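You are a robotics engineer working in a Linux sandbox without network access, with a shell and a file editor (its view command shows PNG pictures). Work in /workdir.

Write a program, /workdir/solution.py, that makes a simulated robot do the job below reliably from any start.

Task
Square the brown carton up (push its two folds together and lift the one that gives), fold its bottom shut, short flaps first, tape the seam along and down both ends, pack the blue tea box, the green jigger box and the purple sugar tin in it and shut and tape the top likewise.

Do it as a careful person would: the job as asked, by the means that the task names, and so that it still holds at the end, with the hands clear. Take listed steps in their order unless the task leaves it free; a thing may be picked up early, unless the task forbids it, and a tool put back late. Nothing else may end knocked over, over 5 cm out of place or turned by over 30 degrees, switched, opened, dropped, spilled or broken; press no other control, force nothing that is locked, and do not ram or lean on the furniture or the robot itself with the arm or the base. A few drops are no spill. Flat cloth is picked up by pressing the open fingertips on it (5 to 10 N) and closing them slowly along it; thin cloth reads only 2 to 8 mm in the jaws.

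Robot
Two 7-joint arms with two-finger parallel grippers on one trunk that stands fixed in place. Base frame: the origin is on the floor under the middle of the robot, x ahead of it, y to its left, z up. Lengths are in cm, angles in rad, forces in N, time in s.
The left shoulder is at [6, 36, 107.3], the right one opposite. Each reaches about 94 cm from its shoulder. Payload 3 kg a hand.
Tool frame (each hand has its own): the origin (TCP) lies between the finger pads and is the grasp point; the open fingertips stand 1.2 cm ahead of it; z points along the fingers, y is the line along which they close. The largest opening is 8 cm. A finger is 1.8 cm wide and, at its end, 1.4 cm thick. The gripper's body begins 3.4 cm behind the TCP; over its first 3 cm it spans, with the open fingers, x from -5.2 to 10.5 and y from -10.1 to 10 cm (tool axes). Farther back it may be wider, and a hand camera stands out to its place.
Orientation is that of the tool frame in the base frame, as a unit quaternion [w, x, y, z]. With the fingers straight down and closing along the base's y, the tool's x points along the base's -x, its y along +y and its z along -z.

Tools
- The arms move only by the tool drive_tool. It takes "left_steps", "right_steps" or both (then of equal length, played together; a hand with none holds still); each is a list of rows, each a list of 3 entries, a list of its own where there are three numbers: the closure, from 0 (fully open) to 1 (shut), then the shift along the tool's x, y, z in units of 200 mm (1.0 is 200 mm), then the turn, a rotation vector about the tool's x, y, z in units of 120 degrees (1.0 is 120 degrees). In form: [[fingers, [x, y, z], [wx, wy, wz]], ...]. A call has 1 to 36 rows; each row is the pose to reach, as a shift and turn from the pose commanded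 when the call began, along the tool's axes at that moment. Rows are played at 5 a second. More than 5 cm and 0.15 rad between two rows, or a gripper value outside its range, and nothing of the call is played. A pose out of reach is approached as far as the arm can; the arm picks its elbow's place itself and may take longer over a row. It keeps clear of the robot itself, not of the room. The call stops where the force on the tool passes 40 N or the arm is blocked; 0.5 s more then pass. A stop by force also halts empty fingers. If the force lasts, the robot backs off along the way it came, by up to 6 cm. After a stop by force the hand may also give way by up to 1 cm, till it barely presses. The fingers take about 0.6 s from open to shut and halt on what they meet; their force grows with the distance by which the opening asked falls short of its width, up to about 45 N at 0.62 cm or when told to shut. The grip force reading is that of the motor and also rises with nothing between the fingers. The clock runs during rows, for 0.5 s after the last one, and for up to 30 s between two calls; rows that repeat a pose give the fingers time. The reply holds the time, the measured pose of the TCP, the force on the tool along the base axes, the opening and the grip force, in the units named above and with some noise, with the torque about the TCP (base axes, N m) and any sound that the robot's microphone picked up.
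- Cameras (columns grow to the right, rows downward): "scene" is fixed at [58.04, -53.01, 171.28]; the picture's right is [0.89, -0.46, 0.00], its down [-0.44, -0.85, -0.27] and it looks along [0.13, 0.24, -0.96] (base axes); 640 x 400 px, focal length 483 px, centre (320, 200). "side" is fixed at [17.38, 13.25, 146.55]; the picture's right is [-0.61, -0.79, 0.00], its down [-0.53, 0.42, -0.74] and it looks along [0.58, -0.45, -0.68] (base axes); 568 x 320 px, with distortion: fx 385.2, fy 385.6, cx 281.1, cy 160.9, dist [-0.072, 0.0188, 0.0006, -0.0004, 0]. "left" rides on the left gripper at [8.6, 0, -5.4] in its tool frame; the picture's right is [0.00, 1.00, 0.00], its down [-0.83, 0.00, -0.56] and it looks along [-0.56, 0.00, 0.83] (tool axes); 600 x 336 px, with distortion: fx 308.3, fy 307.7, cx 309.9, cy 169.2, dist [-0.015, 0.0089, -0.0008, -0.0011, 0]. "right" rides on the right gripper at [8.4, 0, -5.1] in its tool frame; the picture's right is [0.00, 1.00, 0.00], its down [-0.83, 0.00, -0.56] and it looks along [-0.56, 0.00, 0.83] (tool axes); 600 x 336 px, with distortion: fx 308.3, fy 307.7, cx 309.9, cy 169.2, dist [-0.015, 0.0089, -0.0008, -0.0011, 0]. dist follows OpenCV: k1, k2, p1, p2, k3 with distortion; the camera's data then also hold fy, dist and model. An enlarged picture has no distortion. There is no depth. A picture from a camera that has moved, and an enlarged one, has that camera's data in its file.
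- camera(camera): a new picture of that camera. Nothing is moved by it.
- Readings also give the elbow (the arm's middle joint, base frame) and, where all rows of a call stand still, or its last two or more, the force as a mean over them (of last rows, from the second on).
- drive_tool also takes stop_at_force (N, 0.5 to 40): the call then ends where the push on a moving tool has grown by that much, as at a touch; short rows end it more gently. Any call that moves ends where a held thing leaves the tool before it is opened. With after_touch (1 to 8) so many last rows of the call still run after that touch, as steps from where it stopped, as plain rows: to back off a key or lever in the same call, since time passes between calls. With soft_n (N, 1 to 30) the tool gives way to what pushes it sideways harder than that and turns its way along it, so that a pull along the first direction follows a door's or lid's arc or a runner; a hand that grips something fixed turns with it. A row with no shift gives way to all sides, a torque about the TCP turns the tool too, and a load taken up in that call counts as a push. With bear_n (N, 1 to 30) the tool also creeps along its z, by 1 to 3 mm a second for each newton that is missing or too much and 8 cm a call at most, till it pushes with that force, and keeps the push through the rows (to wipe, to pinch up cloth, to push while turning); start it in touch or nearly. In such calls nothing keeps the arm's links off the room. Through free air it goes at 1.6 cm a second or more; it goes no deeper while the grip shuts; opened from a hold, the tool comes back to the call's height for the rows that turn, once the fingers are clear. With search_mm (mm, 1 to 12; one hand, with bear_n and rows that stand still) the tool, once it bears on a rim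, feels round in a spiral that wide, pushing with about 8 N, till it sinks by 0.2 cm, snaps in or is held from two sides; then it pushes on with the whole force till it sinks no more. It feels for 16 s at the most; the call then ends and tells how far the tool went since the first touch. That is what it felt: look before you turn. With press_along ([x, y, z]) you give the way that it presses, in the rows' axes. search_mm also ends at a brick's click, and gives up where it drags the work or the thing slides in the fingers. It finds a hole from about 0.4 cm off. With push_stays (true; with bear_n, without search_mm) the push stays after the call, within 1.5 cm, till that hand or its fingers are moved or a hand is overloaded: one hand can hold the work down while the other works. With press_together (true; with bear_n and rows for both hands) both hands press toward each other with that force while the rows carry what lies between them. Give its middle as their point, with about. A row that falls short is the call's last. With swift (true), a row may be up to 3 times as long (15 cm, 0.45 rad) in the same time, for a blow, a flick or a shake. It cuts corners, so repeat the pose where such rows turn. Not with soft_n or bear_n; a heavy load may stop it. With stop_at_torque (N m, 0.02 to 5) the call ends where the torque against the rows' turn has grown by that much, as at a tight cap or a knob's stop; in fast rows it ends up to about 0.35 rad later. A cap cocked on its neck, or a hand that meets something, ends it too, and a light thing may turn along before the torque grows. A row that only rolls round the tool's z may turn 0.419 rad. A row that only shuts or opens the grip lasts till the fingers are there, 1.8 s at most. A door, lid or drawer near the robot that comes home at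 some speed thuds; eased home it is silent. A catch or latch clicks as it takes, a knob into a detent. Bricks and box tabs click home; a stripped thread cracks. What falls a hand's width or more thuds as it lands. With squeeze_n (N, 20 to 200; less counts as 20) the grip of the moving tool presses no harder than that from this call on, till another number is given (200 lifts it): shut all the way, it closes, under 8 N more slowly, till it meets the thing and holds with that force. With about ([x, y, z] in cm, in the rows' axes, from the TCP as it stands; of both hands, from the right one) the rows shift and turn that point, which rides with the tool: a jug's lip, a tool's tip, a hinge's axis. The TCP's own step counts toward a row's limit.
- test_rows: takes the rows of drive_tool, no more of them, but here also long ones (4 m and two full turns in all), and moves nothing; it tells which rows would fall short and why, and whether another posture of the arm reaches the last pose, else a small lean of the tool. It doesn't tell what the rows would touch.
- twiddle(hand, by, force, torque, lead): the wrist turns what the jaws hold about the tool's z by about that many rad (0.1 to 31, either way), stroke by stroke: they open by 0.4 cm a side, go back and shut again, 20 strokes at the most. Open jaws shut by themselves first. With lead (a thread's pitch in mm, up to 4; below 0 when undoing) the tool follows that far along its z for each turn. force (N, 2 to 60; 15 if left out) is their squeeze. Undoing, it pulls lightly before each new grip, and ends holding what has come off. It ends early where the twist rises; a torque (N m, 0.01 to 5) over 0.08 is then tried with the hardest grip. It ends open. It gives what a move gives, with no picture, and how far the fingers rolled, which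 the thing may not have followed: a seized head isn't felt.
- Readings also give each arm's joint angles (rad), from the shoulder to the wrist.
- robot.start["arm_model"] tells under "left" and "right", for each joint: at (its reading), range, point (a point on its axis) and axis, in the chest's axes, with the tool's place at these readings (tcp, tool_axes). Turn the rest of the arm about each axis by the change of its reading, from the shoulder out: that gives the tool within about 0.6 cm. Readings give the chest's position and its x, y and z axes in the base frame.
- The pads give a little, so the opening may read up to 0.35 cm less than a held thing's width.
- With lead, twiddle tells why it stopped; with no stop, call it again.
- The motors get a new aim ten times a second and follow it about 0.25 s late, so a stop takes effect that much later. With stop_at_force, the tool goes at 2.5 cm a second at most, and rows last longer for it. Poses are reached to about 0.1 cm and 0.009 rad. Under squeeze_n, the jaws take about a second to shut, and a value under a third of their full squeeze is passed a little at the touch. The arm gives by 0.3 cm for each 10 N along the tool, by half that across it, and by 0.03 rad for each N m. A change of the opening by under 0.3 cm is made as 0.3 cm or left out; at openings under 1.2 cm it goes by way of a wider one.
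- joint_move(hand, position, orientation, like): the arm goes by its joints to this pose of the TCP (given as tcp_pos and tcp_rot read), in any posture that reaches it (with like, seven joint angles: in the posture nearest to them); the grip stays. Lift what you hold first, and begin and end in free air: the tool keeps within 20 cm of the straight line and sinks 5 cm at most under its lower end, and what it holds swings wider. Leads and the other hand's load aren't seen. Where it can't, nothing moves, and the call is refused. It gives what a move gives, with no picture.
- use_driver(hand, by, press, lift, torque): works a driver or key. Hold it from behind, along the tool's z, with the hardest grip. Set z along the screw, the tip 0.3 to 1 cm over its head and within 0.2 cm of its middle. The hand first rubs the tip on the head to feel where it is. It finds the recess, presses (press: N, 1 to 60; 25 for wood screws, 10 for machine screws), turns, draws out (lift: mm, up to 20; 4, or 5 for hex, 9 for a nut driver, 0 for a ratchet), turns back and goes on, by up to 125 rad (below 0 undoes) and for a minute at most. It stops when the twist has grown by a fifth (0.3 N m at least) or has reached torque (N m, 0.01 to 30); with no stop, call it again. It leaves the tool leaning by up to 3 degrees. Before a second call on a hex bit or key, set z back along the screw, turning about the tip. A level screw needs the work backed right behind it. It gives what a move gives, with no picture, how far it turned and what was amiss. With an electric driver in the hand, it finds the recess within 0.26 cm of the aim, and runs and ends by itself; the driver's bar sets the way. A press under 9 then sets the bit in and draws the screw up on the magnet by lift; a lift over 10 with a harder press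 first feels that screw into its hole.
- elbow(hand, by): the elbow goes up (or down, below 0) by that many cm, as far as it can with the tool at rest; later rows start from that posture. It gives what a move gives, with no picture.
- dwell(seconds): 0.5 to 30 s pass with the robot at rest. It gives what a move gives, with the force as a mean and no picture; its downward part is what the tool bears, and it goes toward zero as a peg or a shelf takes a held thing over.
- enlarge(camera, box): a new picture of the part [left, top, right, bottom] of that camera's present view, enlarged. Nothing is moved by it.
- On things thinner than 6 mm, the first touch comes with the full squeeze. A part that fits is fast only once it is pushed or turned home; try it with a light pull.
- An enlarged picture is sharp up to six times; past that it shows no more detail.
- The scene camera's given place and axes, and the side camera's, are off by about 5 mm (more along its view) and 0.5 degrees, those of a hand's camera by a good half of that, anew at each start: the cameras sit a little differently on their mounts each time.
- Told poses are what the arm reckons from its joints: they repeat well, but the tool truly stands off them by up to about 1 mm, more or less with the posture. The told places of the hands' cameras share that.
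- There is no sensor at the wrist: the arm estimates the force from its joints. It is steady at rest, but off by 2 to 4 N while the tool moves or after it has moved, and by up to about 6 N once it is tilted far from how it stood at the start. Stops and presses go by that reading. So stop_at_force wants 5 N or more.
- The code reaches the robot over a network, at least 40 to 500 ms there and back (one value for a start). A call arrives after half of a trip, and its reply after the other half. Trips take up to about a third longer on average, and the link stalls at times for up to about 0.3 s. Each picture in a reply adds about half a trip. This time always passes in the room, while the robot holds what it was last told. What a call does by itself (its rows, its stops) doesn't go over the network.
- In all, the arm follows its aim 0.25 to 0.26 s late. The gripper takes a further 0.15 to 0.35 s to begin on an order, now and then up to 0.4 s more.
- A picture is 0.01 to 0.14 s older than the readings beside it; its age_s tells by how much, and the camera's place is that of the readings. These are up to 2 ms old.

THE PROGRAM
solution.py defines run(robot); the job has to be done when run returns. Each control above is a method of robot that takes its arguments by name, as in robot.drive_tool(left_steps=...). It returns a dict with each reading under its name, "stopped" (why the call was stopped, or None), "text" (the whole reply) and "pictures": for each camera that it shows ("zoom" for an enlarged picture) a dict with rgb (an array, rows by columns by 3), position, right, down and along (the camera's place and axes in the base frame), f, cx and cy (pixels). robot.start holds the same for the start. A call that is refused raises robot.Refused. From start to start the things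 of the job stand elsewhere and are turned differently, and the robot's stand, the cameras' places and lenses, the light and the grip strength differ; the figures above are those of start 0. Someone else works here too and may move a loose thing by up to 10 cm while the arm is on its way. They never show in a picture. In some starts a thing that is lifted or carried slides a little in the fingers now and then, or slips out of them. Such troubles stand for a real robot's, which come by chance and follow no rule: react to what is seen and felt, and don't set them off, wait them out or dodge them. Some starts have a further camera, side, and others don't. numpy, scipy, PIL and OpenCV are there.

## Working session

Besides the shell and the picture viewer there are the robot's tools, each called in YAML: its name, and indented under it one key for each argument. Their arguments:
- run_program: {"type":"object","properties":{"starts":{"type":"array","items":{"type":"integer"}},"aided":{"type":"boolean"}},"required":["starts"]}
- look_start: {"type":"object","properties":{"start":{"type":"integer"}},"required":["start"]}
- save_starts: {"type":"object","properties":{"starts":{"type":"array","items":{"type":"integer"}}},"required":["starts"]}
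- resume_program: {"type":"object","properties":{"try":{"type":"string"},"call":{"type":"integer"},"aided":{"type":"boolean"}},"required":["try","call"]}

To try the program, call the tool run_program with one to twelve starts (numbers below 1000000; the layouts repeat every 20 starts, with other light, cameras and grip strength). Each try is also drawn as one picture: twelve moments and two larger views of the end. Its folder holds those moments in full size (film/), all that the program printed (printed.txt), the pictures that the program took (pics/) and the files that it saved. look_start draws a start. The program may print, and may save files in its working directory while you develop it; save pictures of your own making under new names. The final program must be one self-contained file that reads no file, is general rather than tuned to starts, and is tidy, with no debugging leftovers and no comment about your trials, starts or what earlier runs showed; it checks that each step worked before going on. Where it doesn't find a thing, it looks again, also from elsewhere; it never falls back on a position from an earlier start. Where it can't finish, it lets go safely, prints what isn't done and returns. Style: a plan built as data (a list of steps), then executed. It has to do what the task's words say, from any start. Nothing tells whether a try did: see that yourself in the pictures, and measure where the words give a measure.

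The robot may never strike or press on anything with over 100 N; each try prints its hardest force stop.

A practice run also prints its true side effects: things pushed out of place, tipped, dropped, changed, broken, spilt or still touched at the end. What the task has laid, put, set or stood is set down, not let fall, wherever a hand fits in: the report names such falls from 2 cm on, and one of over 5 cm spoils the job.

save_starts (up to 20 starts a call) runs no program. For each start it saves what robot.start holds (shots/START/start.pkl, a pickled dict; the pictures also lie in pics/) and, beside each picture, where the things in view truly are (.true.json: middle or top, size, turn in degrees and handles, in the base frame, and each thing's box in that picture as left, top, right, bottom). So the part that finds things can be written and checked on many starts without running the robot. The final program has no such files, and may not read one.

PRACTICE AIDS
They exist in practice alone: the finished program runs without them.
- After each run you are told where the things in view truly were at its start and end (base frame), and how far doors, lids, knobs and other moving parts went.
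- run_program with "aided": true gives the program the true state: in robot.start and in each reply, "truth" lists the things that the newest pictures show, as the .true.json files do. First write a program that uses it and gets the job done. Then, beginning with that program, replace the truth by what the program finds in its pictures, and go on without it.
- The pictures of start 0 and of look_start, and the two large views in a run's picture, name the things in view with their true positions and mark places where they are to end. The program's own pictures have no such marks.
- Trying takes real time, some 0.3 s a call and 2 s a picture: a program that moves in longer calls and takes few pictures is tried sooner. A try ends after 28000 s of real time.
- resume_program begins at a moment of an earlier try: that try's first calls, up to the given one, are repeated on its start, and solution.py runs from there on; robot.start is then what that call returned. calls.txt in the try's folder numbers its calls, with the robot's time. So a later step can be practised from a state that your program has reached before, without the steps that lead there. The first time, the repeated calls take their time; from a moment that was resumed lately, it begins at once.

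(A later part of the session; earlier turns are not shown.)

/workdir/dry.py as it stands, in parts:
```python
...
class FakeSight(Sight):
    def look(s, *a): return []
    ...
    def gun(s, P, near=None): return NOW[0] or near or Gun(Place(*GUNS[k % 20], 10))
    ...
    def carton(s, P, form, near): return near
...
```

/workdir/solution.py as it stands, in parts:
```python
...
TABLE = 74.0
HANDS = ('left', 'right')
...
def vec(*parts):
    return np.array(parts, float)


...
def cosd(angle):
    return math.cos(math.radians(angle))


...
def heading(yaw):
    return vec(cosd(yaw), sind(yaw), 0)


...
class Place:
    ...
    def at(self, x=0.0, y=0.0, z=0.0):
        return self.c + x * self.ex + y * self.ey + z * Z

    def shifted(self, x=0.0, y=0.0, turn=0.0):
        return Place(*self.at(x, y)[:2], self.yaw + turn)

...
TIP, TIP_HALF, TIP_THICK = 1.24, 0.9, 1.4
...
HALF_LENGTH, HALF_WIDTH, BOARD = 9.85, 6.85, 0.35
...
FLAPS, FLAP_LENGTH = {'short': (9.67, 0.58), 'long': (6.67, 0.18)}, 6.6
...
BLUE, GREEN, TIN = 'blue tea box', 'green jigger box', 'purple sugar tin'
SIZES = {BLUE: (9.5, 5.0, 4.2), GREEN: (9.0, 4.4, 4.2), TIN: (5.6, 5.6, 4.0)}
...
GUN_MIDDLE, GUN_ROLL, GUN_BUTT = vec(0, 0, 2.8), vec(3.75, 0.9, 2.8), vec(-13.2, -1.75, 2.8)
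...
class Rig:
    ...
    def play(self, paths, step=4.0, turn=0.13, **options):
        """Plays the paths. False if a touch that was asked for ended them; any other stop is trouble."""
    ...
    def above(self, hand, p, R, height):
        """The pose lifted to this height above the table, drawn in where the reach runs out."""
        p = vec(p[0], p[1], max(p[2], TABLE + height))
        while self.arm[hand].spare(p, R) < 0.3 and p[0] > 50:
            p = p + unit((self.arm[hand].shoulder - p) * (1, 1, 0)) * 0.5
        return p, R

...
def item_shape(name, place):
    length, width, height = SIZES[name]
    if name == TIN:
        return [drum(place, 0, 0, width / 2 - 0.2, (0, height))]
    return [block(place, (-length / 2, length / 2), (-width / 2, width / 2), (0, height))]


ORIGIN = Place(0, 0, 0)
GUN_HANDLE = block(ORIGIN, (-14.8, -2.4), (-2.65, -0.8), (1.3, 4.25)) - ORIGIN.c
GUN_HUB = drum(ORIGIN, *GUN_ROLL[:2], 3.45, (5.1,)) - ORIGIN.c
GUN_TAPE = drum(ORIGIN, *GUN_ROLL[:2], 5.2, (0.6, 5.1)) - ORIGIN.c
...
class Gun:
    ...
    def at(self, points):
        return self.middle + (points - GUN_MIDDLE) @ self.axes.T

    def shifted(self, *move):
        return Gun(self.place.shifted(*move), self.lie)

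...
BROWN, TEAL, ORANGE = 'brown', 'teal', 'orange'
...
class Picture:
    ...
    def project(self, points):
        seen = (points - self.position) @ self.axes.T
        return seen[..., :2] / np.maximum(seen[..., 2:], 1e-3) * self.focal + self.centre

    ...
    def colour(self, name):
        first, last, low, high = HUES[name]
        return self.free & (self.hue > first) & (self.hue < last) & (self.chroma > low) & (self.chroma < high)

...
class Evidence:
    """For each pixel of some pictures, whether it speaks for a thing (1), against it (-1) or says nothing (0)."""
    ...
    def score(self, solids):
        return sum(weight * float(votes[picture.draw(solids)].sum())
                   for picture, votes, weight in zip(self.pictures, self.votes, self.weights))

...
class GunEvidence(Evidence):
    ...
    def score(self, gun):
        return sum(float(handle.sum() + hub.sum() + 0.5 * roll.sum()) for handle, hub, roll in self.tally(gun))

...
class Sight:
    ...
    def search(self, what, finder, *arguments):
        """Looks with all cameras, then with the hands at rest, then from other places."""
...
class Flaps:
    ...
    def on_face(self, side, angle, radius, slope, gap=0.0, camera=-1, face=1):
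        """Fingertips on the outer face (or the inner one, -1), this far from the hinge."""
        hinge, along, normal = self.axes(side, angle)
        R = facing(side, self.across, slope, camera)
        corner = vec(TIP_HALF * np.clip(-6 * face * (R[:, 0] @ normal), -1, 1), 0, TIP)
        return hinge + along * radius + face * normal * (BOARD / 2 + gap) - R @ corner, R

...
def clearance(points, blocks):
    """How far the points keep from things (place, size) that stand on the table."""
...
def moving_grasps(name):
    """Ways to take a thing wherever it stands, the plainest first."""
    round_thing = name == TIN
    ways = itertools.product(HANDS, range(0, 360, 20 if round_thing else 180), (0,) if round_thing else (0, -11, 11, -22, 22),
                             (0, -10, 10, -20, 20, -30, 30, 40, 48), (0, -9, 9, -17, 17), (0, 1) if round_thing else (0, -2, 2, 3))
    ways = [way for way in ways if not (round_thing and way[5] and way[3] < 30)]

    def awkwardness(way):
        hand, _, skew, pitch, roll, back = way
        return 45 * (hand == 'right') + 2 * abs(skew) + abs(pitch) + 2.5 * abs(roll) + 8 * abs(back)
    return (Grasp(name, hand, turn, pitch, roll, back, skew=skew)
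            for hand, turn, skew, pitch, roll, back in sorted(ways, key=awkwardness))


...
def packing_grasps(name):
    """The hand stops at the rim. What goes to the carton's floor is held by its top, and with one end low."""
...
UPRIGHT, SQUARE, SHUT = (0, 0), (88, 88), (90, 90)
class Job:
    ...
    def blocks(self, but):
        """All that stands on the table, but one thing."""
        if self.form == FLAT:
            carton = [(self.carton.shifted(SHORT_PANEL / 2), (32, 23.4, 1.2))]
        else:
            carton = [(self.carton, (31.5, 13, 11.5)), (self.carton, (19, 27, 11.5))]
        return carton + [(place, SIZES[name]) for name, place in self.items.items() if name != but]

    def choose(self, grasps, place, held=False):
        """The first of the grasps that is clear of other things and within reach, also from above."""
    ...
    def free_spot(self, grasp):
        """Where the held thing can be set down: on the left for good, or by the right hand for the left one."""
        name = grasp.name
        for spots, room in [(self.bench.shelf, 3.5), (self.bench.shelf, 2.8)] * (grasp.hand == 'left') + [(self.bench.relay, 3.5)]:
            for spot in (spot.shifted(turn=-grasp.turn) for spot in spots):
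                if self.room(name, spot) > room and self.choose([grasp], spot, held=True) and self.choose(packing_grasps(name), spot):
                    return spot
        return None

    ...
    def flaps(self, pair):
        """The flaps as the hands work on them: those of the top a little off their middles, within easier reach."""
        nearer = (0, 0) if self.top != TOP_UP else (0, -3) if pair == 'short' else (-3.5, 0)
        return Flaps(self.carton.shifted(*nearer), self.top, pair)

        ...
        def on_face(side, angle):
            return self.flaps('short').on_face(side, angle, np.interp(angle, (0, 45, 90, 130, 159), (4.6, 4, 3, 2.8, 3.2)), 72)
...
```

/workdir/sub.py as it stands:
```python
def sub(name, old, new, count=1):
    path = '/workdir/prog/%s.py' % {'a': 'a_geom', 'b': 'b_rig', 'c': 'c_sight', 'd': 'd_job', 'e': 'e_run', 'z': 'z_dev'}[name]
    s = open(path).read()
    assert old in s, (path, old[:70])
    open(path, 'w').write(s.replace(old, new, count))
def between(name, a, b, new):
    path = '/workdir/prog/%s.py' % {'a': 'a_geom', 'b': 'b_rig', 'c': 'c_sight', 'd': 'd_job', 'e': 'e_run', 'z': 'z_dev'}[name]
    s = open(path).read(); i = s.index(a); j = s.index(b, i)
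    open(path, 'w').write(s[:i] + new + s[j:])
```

```bash
cd /workdir && ./build final && wc -l solution.py && awk 'length>120' solution.py | wc -l && awk 'length>130' solution.py | wc -l && awk 'length>125 {print NR": "$0}' solution.py; grep -n "DEBUG\|open(" solution.py; which black autopep8 yapf ruff
```

```text
1934 solution.py
42
16
486:         parts = [[(x, side * (half + out), z) for x in (-1.3, 1.3) for out, z in ((-0.3, 1.5), (1.8, 1.5), (-0.3, -1.2), (1, -3.4), (4.5, -3.4))]
623:             score, moved = max(((self.score(shape(p)), p) for p in (place.shifted(*move) for move in moves)), key=lambda pair: pair[0])
633:         seen = np.max([picture.sample(votes > 0.3, ground(xs, ys, height)) for picture, votes in zip(self.pictures, self.votes)], axis=0)
660:         counts = sum(np.abs(handle).sum() + np.abs(hub).sum() + 0.5 * np.abs(roll).sum() for handle, hub, roll in self.tally(gun))
737:         white = sum(picture.sample(picture.grey() & (picture.light > picture.bright - 0.7), points).sum(axis=1) for picture in pictures)
797:             points = np.array([[middle.at(x + dx, side * y, 0.9) for y in np.arange(6, 10.5, 0.3)] for dx in np.arange(-2.4, 2.5, 0.15)])
846:             shown += [cv2.erode(picture.sample(picture.grey(), points), np.ones((5, 5)), borderValue=0) * 4 for picture in pictures]
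853:         faces += [(side * carton.ex, [carton.at(side * HALF_LENGTH, 0, top - z) for z in (2.2, 2.8, 3.4, 4.0)]) for side in (-1, 1)]
944:         p = place.at(z=SIZES[self.name][2] - self.depth + TIP * cosd(self.pitch) + 0.02 * abs(self.roll)) - heading(yaw) * self.back
963:     ways = itertools.product(HANDS, range(0, 360, 20 if round_thing else 180), (0,) if round_thing else (0, -11, 11, -22, 22),
964:                              (0, -10, 10, -20, 20, -30, 30, 40, 48), (0, -9, 9, -17, 17), (0, 1) if round_thing else (0, -2, 2, 3))
977:             for pitch, back in ((0, 0), (12, 0), (24, 0), (24, 0.8), (32, 0.8)) for hand in HANDS for turn in range(0, 360, 15))
1007:         self.relay = [Place(x + dx, y, yaw) for y in (0, 4, -4, 8, -8, 12) for dx in (0, -3, 3, 6) for yaw in range(0, 360, 45)]
1069:         self.carton = self.sight.carton(self.sight.pictures, form, place) or self.sight.search('carton', self.sight.carton, form, place)
1098:                     and all(arm.posture(*rig.above(grasp.hand, *pose, height)) is not None for height in (0, self.headroom))):
1191:         for spots, room in [(self.bench.shelf, 3.5), (self.bench.shelf, 2.8)] * (grasp.hand == 'left') + [(self.bench.relay, 3.5)]:
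1193:                 if self.room(name, spot) > room and self.choose([grasp], spot, held=True) and self.choose(packing_grasps(name), spot):
1269:         below = np.interp(opened, (2, 3, 9, 20, 50), (0.18, 0.4, 0.4, 0.3, 0.8) if side < 0 else (0.25, 0.25, 0.25, 0.65, 0.8))
1303:             rig.both(self.fold_pose, [(a, np.interp(a, (8, 15, 30), (press, 0.9, 0.3))) for a in (*range(9, 13), *range(14, 31, 2))])
1335:             rig.travel({h: (self.carton.at(SIDE[h] * 19, 0, 25), facing(SIDE[h], self.carton.ex, 55, 1)) for h in HANDS}, 0.35)
1424:             return self.flaps('short').on_face(side, angle, np.interp(angle, (0, 45, 90, 130, 159), (4.6, 4, 3, 2.8, 3.2)), 72)
1483:             return clasp(side, place.at(along, 0, height), -place.ey, HALF_WIDTH, gap, roll * (share - 1) if rolled is None else rolled)
1496:             rig.both(pose, [(-0.45, k, 15.5 if roll else last + 0.4) for k in np.linspace(0, 1, 25)] + [(-0.45, 1, last + 0.65)], step=2)
1599:         return [self.gun_pose(GUN_NOSE, nose.at(z=height), rot(Z, nose.yaw) @ rot(Y, pitch)) for nose, pitch, height in stations]
1675:             rig.play({'right': [rig.within_reach('right', *by_butt(self.gun, turn, pitch)) for pitch in range(5, 71, 5)]}, step=2)
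1682:                 rig.play({'right': [by_butt(goal, turn, a, 0, flip * np.interp(a, (15, 60), (0, 52))) for a in pitches]}, step=1.0)
1730:         rig.play({'right': [rig.above('right', *hanging, rig.aim['right'][0][2] - TABLE), hanging, steeper, steep]}, step=2.5)which: no black in (/usr/local/sbin:/usr/local/bin:/usr/sbin:/usr/bin:/sbin:/bin)
which: no autopep8 in (/usr/local/sbin:/usr/local/bin:/usr/sbin:/usr/bin:/sbin:/bin)
which: no yapf in (/usr/local/sbin:/usr/local/bin:/usr/sbin:/usr/bin:/sbin:/bin)
which: no ruff in (/usr/local/sbin:/usr/local/bin:/usr/sbin:/usr/bin:/sbin:/bin)
```

```bash
cd /workdir && cat > wrap.py <<'EOF'
import ast, io, tokenize, sys
def once(src):
    lines = src.split('\n'); toks = list(tokenize.generate_tokens(io.StringIO(src).readline))
    stack, best = [], {}
    for i, t in enumerate(toks):
        r, c = t.start
        if t.type == tokenize.OP and t.string in ')]}': stack.pop()
        if stack and r <= len(lines) and len(lines[r - 1]) > 120 and toks[i - 1].end[0] == r and t.type not in (tokenize.NL,):
            kind = 0 if t.string == 'for' else 1 if t.string in ('and', 'or') else 2 if toks[i - 1].string == ',' else 3 if t.string == 'if' else 4 if t.string in '+-' and toks[i - 1].end[1] < c and toks[i + 1].start[1] > t.end[1] else None
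            col = stack[-1]
            if kind is not None and c <= 120 and col + len(lines[r - 1]) - c <= 120 and c - col > 12 and col < 62:
                key = (len(stack), kind, -c if kind else c)
                if r not in best or key < best[r][0]: best[r] = (key, c, col)
        if t.type == tokenize.OP and t.string in '([{': stack.append(c + 1)
    for r in sorted(best, reverse=True):
        _, c, col = best[r]; l = lines[r - 1]
        lines[r - 1:r] = [l[:c].rstrip(), ' ' * col + l[c:]]
    return '\n'.join(lines)
for n in ('a_geom', 'b_rig', 'c_sight', 'd_job', 'e_run'):
    p = 'prog/%s.py' % n; s = open(p).read(); t = once(s)
    assert ast.dump(ast.parse(s)) == ast.dump(ast.parse(t)); open(p, 'w').write(t)
EOF
cp -r prog prog_prewrap && python3 wrap.py && diff -r prog_prewrap prog | grep '^>' | cut -c3-; echo ------; awk 'length>120 {print FILENAME":"FNR": "$0}' prog/[a-e]_*.py | grep -v c_aided
```

```text
        misses = sum(np.array([np.linalg.norm(p - now[h][0]) + 5 * np.linalg.norm(R - now[h][1])
                               for p, R, _ in rows[h]])
        parts = [[(x, side * (half + out), z)
                  for x in (-1.3, 1.3) for out, z in ((-0.3, 1.5), (1.8, 1.5), (-0.3, -1.2), (1, -3.4), (4.5, -3.4))]
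        pale = table & (self.light > brightest
                        - 0.6) & (np.abs(tint - rough).max(axis=2) < 0.2) & (rgb.max(axis=2) < 248)
                cv2.fillConvexPoly(mask, cv2.convexHull(np.round(self.project(points) * 16).astype(np.int32)), 1,
                                   shift=4)
            band, *sides = (np.median(values[:, middle + a:middle + b], axis=1)
                            for a, b in ((-6, 7), (-16, -12), (13, 17)))
            alike = np.maximum(np.sum(left * right, axis=1),
                               0) / (np.linalg.norm([left, right], axis=2).max(axis=0) + 1e-6)
            score, moved = max(((self.score(shape(p)), p) for p in (place.shifted(*move) for move in moves)),
                               key=lambda pair: pair[0])
        seen = np.max([picture.sample(votes > 0.3, ground(xs, ys, height))
                       for picture, votes in zip(self.pictures, self.votes)], axis=0)
        self.tape = Evidence(pictures, lambda picture: (picture.colour(ORANGE) | picture.colour(BROWN)) * 2.0
                             - picture.free)
        counts = sum(np.abs(handle).sum() + np.abs(hub).sum() + 0.5 * np.abs(roll).sum()
                     for handle, hub, roll in self.tally(gun))
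        white = sum(picture.sample(picture.grey() & (picture.light > picture.bright - 0.7), points).sum(axis=1)
                    for picture in pictures)
        place = evidence.fit(lambda p: item_shape(name, p), starts + ([near] if near else []),
                             turn=0 if name == TIN else 8)
        DEBUG.append(('gun', evidence.agreement(gun), evidence.told(gun), rival / (abs(evidence.score(gun)) + 1),
                      gun.side, gun.pitch))
            points = np.array([[middle.at(x + dx, side * y, 0.9) for y in np.arange(6, 10.5, 0.3)]
                               for dx in np.arange(-2.4, 2.5, 0.15)])
            starts = [near.shifted(x, y, turn)
                      for x in range(-9, 10, 3) for y in range(-9, 10, 3) for turn in (-24, 0, 24)]
            shown += [cv2.erode(picture.sample(picture.grey(), points), np.ones((5, 5)), borderValue=0) * 4
                      for picture in pictures]
        faces += [(side * carton.ex, [carton.at(side * HALF_LENGTH, 0, top - z) for z in (2.2, 2.8, 3.4, 4.0)])
                  for side in (-1, 1)]
        p = place.at(z=SIZES[self.name][2] - self.depth + TIP * cosd(self.pitch)
                     + 0.02 * abs(self.roll)) - heading(yaw) * self.back
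    ways = itertools.product(HANDS, range(0, 360, 20 if round_thing else 180), (0,
                             ) if round_thing else (0, -11, 11, -22, 22),
                             (0, -10, 10, -20, 20, -30, 30, 40, 48), (0, -9, 9, -17, 17),
                             (0, 1) if round_thing else (0, -2, 2, 3))
            for pitch, back in ((0, 0), (12, 0), (24, 0), (24, 0.8), (32, 0.8))
            for hand in HANDS for turn in range(0, 360, 15))
        self.relay = [Place(x + dx, y, yaw)
                      for y in (0, 4, -4, 8, -8, 12) for dx in (0, -3, 3, 6) for yaw in range(0, 360, 45)]
        self.carton = self.sight.carton(self.sight.pictures, form,
                                        place) or self.sight.search('carton', self.sight.carton, form, place)
                    and all(arm.posture(*rig.above(grasp.hand, *pose, height)) is not None
                            for height in (0, self.headroom))):
            possible = (all(self.room(name, spot) > 0 for spot in passing)
                        and rig.arm[touch.hand].spare(p + way, R) > 0.5
        for spots, room in [(self.bench.shelf, 3.5),
                            (self.bench.shelf, 2.8)] * (grasp.hand == 'left') + [(self.bench.relay, 3.5)]:
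        below = np.interp(opened, (2, 3, 9, 20, 50),
                          (0.18, 0.4, 0.4, 0.3, 0.8) if side < 0 else (0.25, 0.25, 0.25, 0.65, 0.8))
            rig.both(self.fold_pose,
                     [(a, np.interp(a, (8, 15, 30), (press, 0.9, 0.3))) for a in (*range(9, 13), *range(14, 31, 2))])
            rig.travel({h: (self.carton.at(SIDE[h] * 19, 0, 25), facing(SIDE[h], self.carton.ex, 55, 1))
                        for h in HANDS}, 0.35)
            return self.flaps('short').on_face(side, angle,
                                               np.interp(angle, (0, 45, 90, 130, 159), (4.6, 4, 3, 2.8, 3.2)), 72)
            return clasp(side, place.at(along, 0, height), -place.ey, HALF_WIDTH, gap,
                         roll * (share - 1) if rolled is None else rolled)
            rig.both(pose, [(-0.45, k, 15.5 if roll else last + 0.4) for k in np.linspace(0, 1, 25)]
                     + [(-0.45, 1, last + 0.65)], step=2)
        return [self.gun_pose(GUN_NOSE, nose.at(z=height), rot(Z, nose.yaw) @ rot(Y, pitch))
                for nose, pitch, height in stations]
            rig.play({'right': [rig.within_reach('right', *by_butt(self.gun, turn, pitch))
                                for pitch in range(5, 71, 5)]}, step=2)
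                rig.play({'right': [by_butt(goal, turn, a, 0, flip * np.interp(a, (15, 60), (0, 52)))
                                    for a in pitches]}, step=1.0)
            crowded = clearance(gun.at(np.array([GUN_ROLL] if gun.on_edge else [GUN_ROLL, GUN_BUTT])),
                                self.blocks(None)) < 8
        rig.play({'right': [rig.above('right', *hanging, rig.aim['right'][0][2] - TABLE), hanging, steeper, steep]},
                 step=2.5)
            self.carton = self.sight.carton(self.sight.look(), self.form._replace(long=SHUT),
                                            self.carton) or self.carton
------
prog/d_job.py:46:         return hinge + along * FLAP_LENGTH + normal * BOARD / 2 + R @ vec(TIP_HALF, 0, 2 - TIP) + side * self.across * gap, R
prog/d_job.py:68:     """A way of holding one of the things. Turn is the hand's yaw against the thing's, back its offset from the middle."""
prog/d_job.py:340:                 if self.room(name, spot) > room and self.choose([grasp], spot, held=True) and self.choose(packing_grasps(name), spot):
prog/d_job.py:741:         """The right hand's pose with the roller at x along the seam and z over the shut flaps, the handle leaning ahead."""
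prog/d_job.py:969:         """The touch tells how far the roller is from the hand. The left hand makes way once the tape holds the flaps."""
```

```bash
cd /workdir && python3 - <<'EOF'
from sub import *
sub('c', """        pale = table & (self.light > brightest
                        - 0.6) & (np.abs(tint - rough).max(axis=2) < 0.2) & (rgb.max(axis=2) < 248)
""", """        pale = (table & (self.light > brightest - 0.6) & (np.abs(tint - rough).max(axis=2) < 0.2)
                & (rgb.max(axis=2) < 248))
""")
sub('c', """                cv2.fillConvexPoly(mask, cv2.convexHull(np.round(self.project(points) * 16).astype(np.int32)), 1,
                                   shift=4)
""", """                hull = cv2.convexHull(np.round(self.project(points) * 16).astype(np.int32))
                cv2.fillConvexPoly(mask, hull, 1, shift=4)
""")
sub('c', """            alike = np.maximum(np.sum(left * right, axis=1),
                               0) / (np.linalg.norm([left, right], axis=2).max(axis=0) + 1e-6)
""", """            larger = np.linalg.norm([left, right], axis=2).max(axis=0)
            alike = np.maximum(np.sum(left * right, axis=1), 0) / (larger + 1e-6)
""")
sub('c', """        self.tape = Evidence(pictures, lambda picture: (picture.colour(ORANGE) | picture.colour(BROWN)) * 2.0
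                             - picture.free)
""", """        self.tape = Evidence(pictures,
                             lambda picture: (picture.colour(ORANGE) | picture.colour(BROWN)) * 2.0 - picture.free)
""")
sub('c', """(abs(evidence.score(gun)) + 1),
                      gun.side, gun.pitch))""", """(abs(evidence.score(gun)) + 1), gun.side, gun.pitch))""")
sub('c', """        parts = [[(x, side * (half + out), z)
                  for x in (-1.3, 1.3) for out, z in ((-0.3, 1.5), (1.8, 1.5), (-0.3, -1.2), (1, -3.4), (4.5, -3.4))]
                 for side in (-1, 1)]
""", """        finger = ((-0.3, 1.5), (1.8, 1.5), (-0.3, -1.2), (1, -3.4), (4.5, -3.4))
        parts = [[(x, side * (half + out), z) for x in (-1.3, 1.3) for out, z in finger] for side in (-1, 1)]
""")
sub('d', """        p = place.at(z=SIZES[self.name][2] - self.depth + TIP * cosd(self.pitch)
                     + 0.02 * abs(self.roll)) - heading(yaw) * self.back
""", """        height = SIZES[self.name][2] - self.depth + TIP * cosd(self.pitch) + 0.02 * abs(self.roll)
        p = place.at(z=height) - heading(yaw) * self.back
""")
between('d', "    round_thing = name == TIN", "    def awkwardness", """    if name == TIN:
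        turns, skews, backs = range(0, 360, 20), (0,), (0, 1)
    else:
        turns, skews, backs = (0, 180), (0, -11, 11, -22, 22), (0, -2, 2, 3)
    ways = itertools.product(HANDS, turns, skews, (0, -10, 10, -20, 20, -30, 30, 40, 48), (0, -9, 9, -17, 17), backs)
    ways = [way for way in ways if not (name == TIN and way[5] and way[3] < 30)]

""")
sub('d', """        self.carton = self.sight.carton(self.sight.pictures, form,
                                        place) or self.sight.search('carton', self.sight.carton, form, place)
""", """        self.carton = (self.sight.carton(self.sight.pictures, form, place)
                       or self.sight.search('carton', self.sight.carton, form, place))
""")
between('d', "        name = grasp.name\n        for spots, room", "                    return spot", """        name, bench = grasp.name, self.bench
        for spots, room in [(bench.shelf, 3.5), (bench.shelf, 2.8)] * (grasp.hand == 'left') + [(bench.relay, 3.5)]:
            for spot in (spot.shifted(turn=-grasp.turn) for spot in spots):
                if (self.room(name, spot) > room and self.choose([grasp], spot, held=True)
                        and self.choose(packing_grasps(name), spot)):
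""")
sub('d', """            return self.flaps('short').on_face(side, angle,
                                               np.interp(angle, (0, 45, 90, 130, 159), (4.6, 4, 3, 2.8, 3.2)), 72)
""", """            radius = np.interp(angle, (0, 45, 90, 130, 159), (4.6, 4, 3, 2.8, 3.2))
            return self.flaps('short').on_face(side, angle, radius, 72)
""")
sub('d', """            self.carton = self.sight.carton(self.sight.look(), self.form._replace(long=SHUT),
                                            self.carton) or self.carton
""", """            seen = self.sight.carton(self.sight.look(), self.form._replace(long=SHUT), self.carton)
            self.carton = seen or self.carton
""")
sub('d', """            crowded = clearance(gun.at(np.array([GUN_ROLL] if gun.on_edge else [GUN_ROLL, GUN_BUTT])),
                                self.blocks(None)) < 8
""", """            gripped = gun.at(np.array([GUN_ROLL] if gun.on_edge else [GUN_ROLL, GUN_BUTT]))
            crowded = clearance(gripped, self.blocks(None)) < 8
""")
sub('d', """        rig.play({'right': [rig.above('right', *hanging, rig.aim['right'][0][2] - TABLE), hanging, steeper, steep]},
                 step=2.5)
""", """        height = rig.aim['right'][0][2] - TABLE
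        rig.play({'right': [rig.above('right', *hanging, height), hanging, steeper, steep]}, step=2.5)
""")
sub('d', """        return hinge + along * FLAP_LENGTH + normal * BOARD / 2 + R @ vec(TIP_HALF, 0, 2 - TIP) + side * self.across * gap, R
""", """        end = hinge + along * FLAP_LENGTH + normal * BOARD / 2
        return end + R @ vec(TIP_HALF, 0, 2 - TIP) + side * self.across * gap, R
""")
sub('d', "A way of holding one of the things. Turn is the hand's yaw against the thing's, back its offset from the middle.", "A way of holding a thing. Turn is the hand's yaw against the thing's, back its offset from the middle.")
sub('d', "The right hand's pose with the roller at x along the seam and z over the shut flaps, the handle leaning ahead.", "The right hand's pose for the roller at x along the seam and z over the flaps, the handle leaning ahead.")
sub('d', "The touch tells how far the roller is from the hand. The left hand makes way once the tape holds the flaps.", "The touch tells how far the roller is from the hand. The left hand leaves once the tape holds the flaps.")
EOF
./build final && awk 'length>120' solution.py | wc -l; grep -c DEBUG solution.py; python3 -c "import ast;ast.parse(open('solution.py').read())"; sed -n '/^def moving_grasps/,/^def touches/p' solution.py
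python3 - <<'EOF'
import ast,re,collections
s=open('/workdir/solution.py').read(); t=ast.parse(s)
names=collections.Counter(re.findall(r'\w+',s))
for n in ast.walk(t):
    if isinstance(n,(ast.FunctionDef,ast.ClassDef)) and names[n.name]<2 and not n.name.startswith('__'): print('unused def',n.name)
    if isinstance(n,ast.Name) and isinstance(n.ctx,ast.Store) and names[n.id]<2: print('unused name',n.id)
    if isinstance(n,ast.Attribute) and isinstance(n.ctx,ast.Store) and names[n.attr]<2: print('unused attr',n.attr)
    if isinstance(n,(ast.Import,ast.ImportFrom)):
        for a in n.names:
            if names[(a.asname or a.name).split('.')[0]]<2: print('unused import',a.name)
for f in ast.walk(t):
    if isinstance(f,ast.FunctionDef):
        st={n.id for n in ast.walk(f) if isinstance(n,ast.Name) and isinstance(n.ctx,ast.Store)}|{a.arg for a in f.args.args}
        ld={n.id for n in ast.walk(f) if isinstance(n,ast.Name) and isinstance(n.ctx,ast.Load)}
        if st-ld-{'_','self'}: print(f.name, st-ld-{'_','self'})
EOF
time python3 dry.py 7 2>&1 | tail -5
```

```text
0
0
def moving_grasps(name):
    """Ways to take a thing wherever it stands, the plainest first."""
    if name == TIN:
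        turns, skews, backs = range(0, 360, 20), (0,), (0, 1)
    else:
        turns, skews, backs = (0, 180), (0, -11, 11, -22, 22), (0, -2, 2, 3)
    ways = itertools.product(HANDS, turns, skews, (0, -10, 10, -20, 20, -30, 30, 40, 48), (0, -9, 9, -17, 17), backs)
    ways = [way for way in ways if not (name == TIN and way[5] and way[3] < 30)]

    def awkwardness(way):
        hand, _, skew, pitch, roll, back = way
        return 45 * (hand == 'right') + 2 * abs(skew) + abs(pitch) + 2.5 * abs(roll) + 8 * abs(back)
    return (Grasp(name, hand, turn, pitch, roll, back, skew=skew)
            for hand, turn, skew, pitch, roll, back in sorted(ways, key=awkwardness))


def touches(name):
unused import least_squares
unused def run
START 7
  calls 340 rows 2570
real	0m3.963s
user	0m3.915s
sys	0m0.115s
```

```bash
cd /workdir && sed -i '/from scipy.optimize import least_squares/d' prog/a_geom.py && grep -n least_squares prog/*.py dry.py | head; ./build final && cp solution.py final_v1.py && head -12 solution.py
```

```text
"""Squares a flat carton up, shuts and tapes its bottom, packs three things and shuts and tapes its top."""
import collections
import contextlib
import itertools
import math

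import cv2
import numpy as np
from scipy.spatial.transform import Rotation

# ---------------------------------------------------------------- geometry (cm, degrees, N)
```

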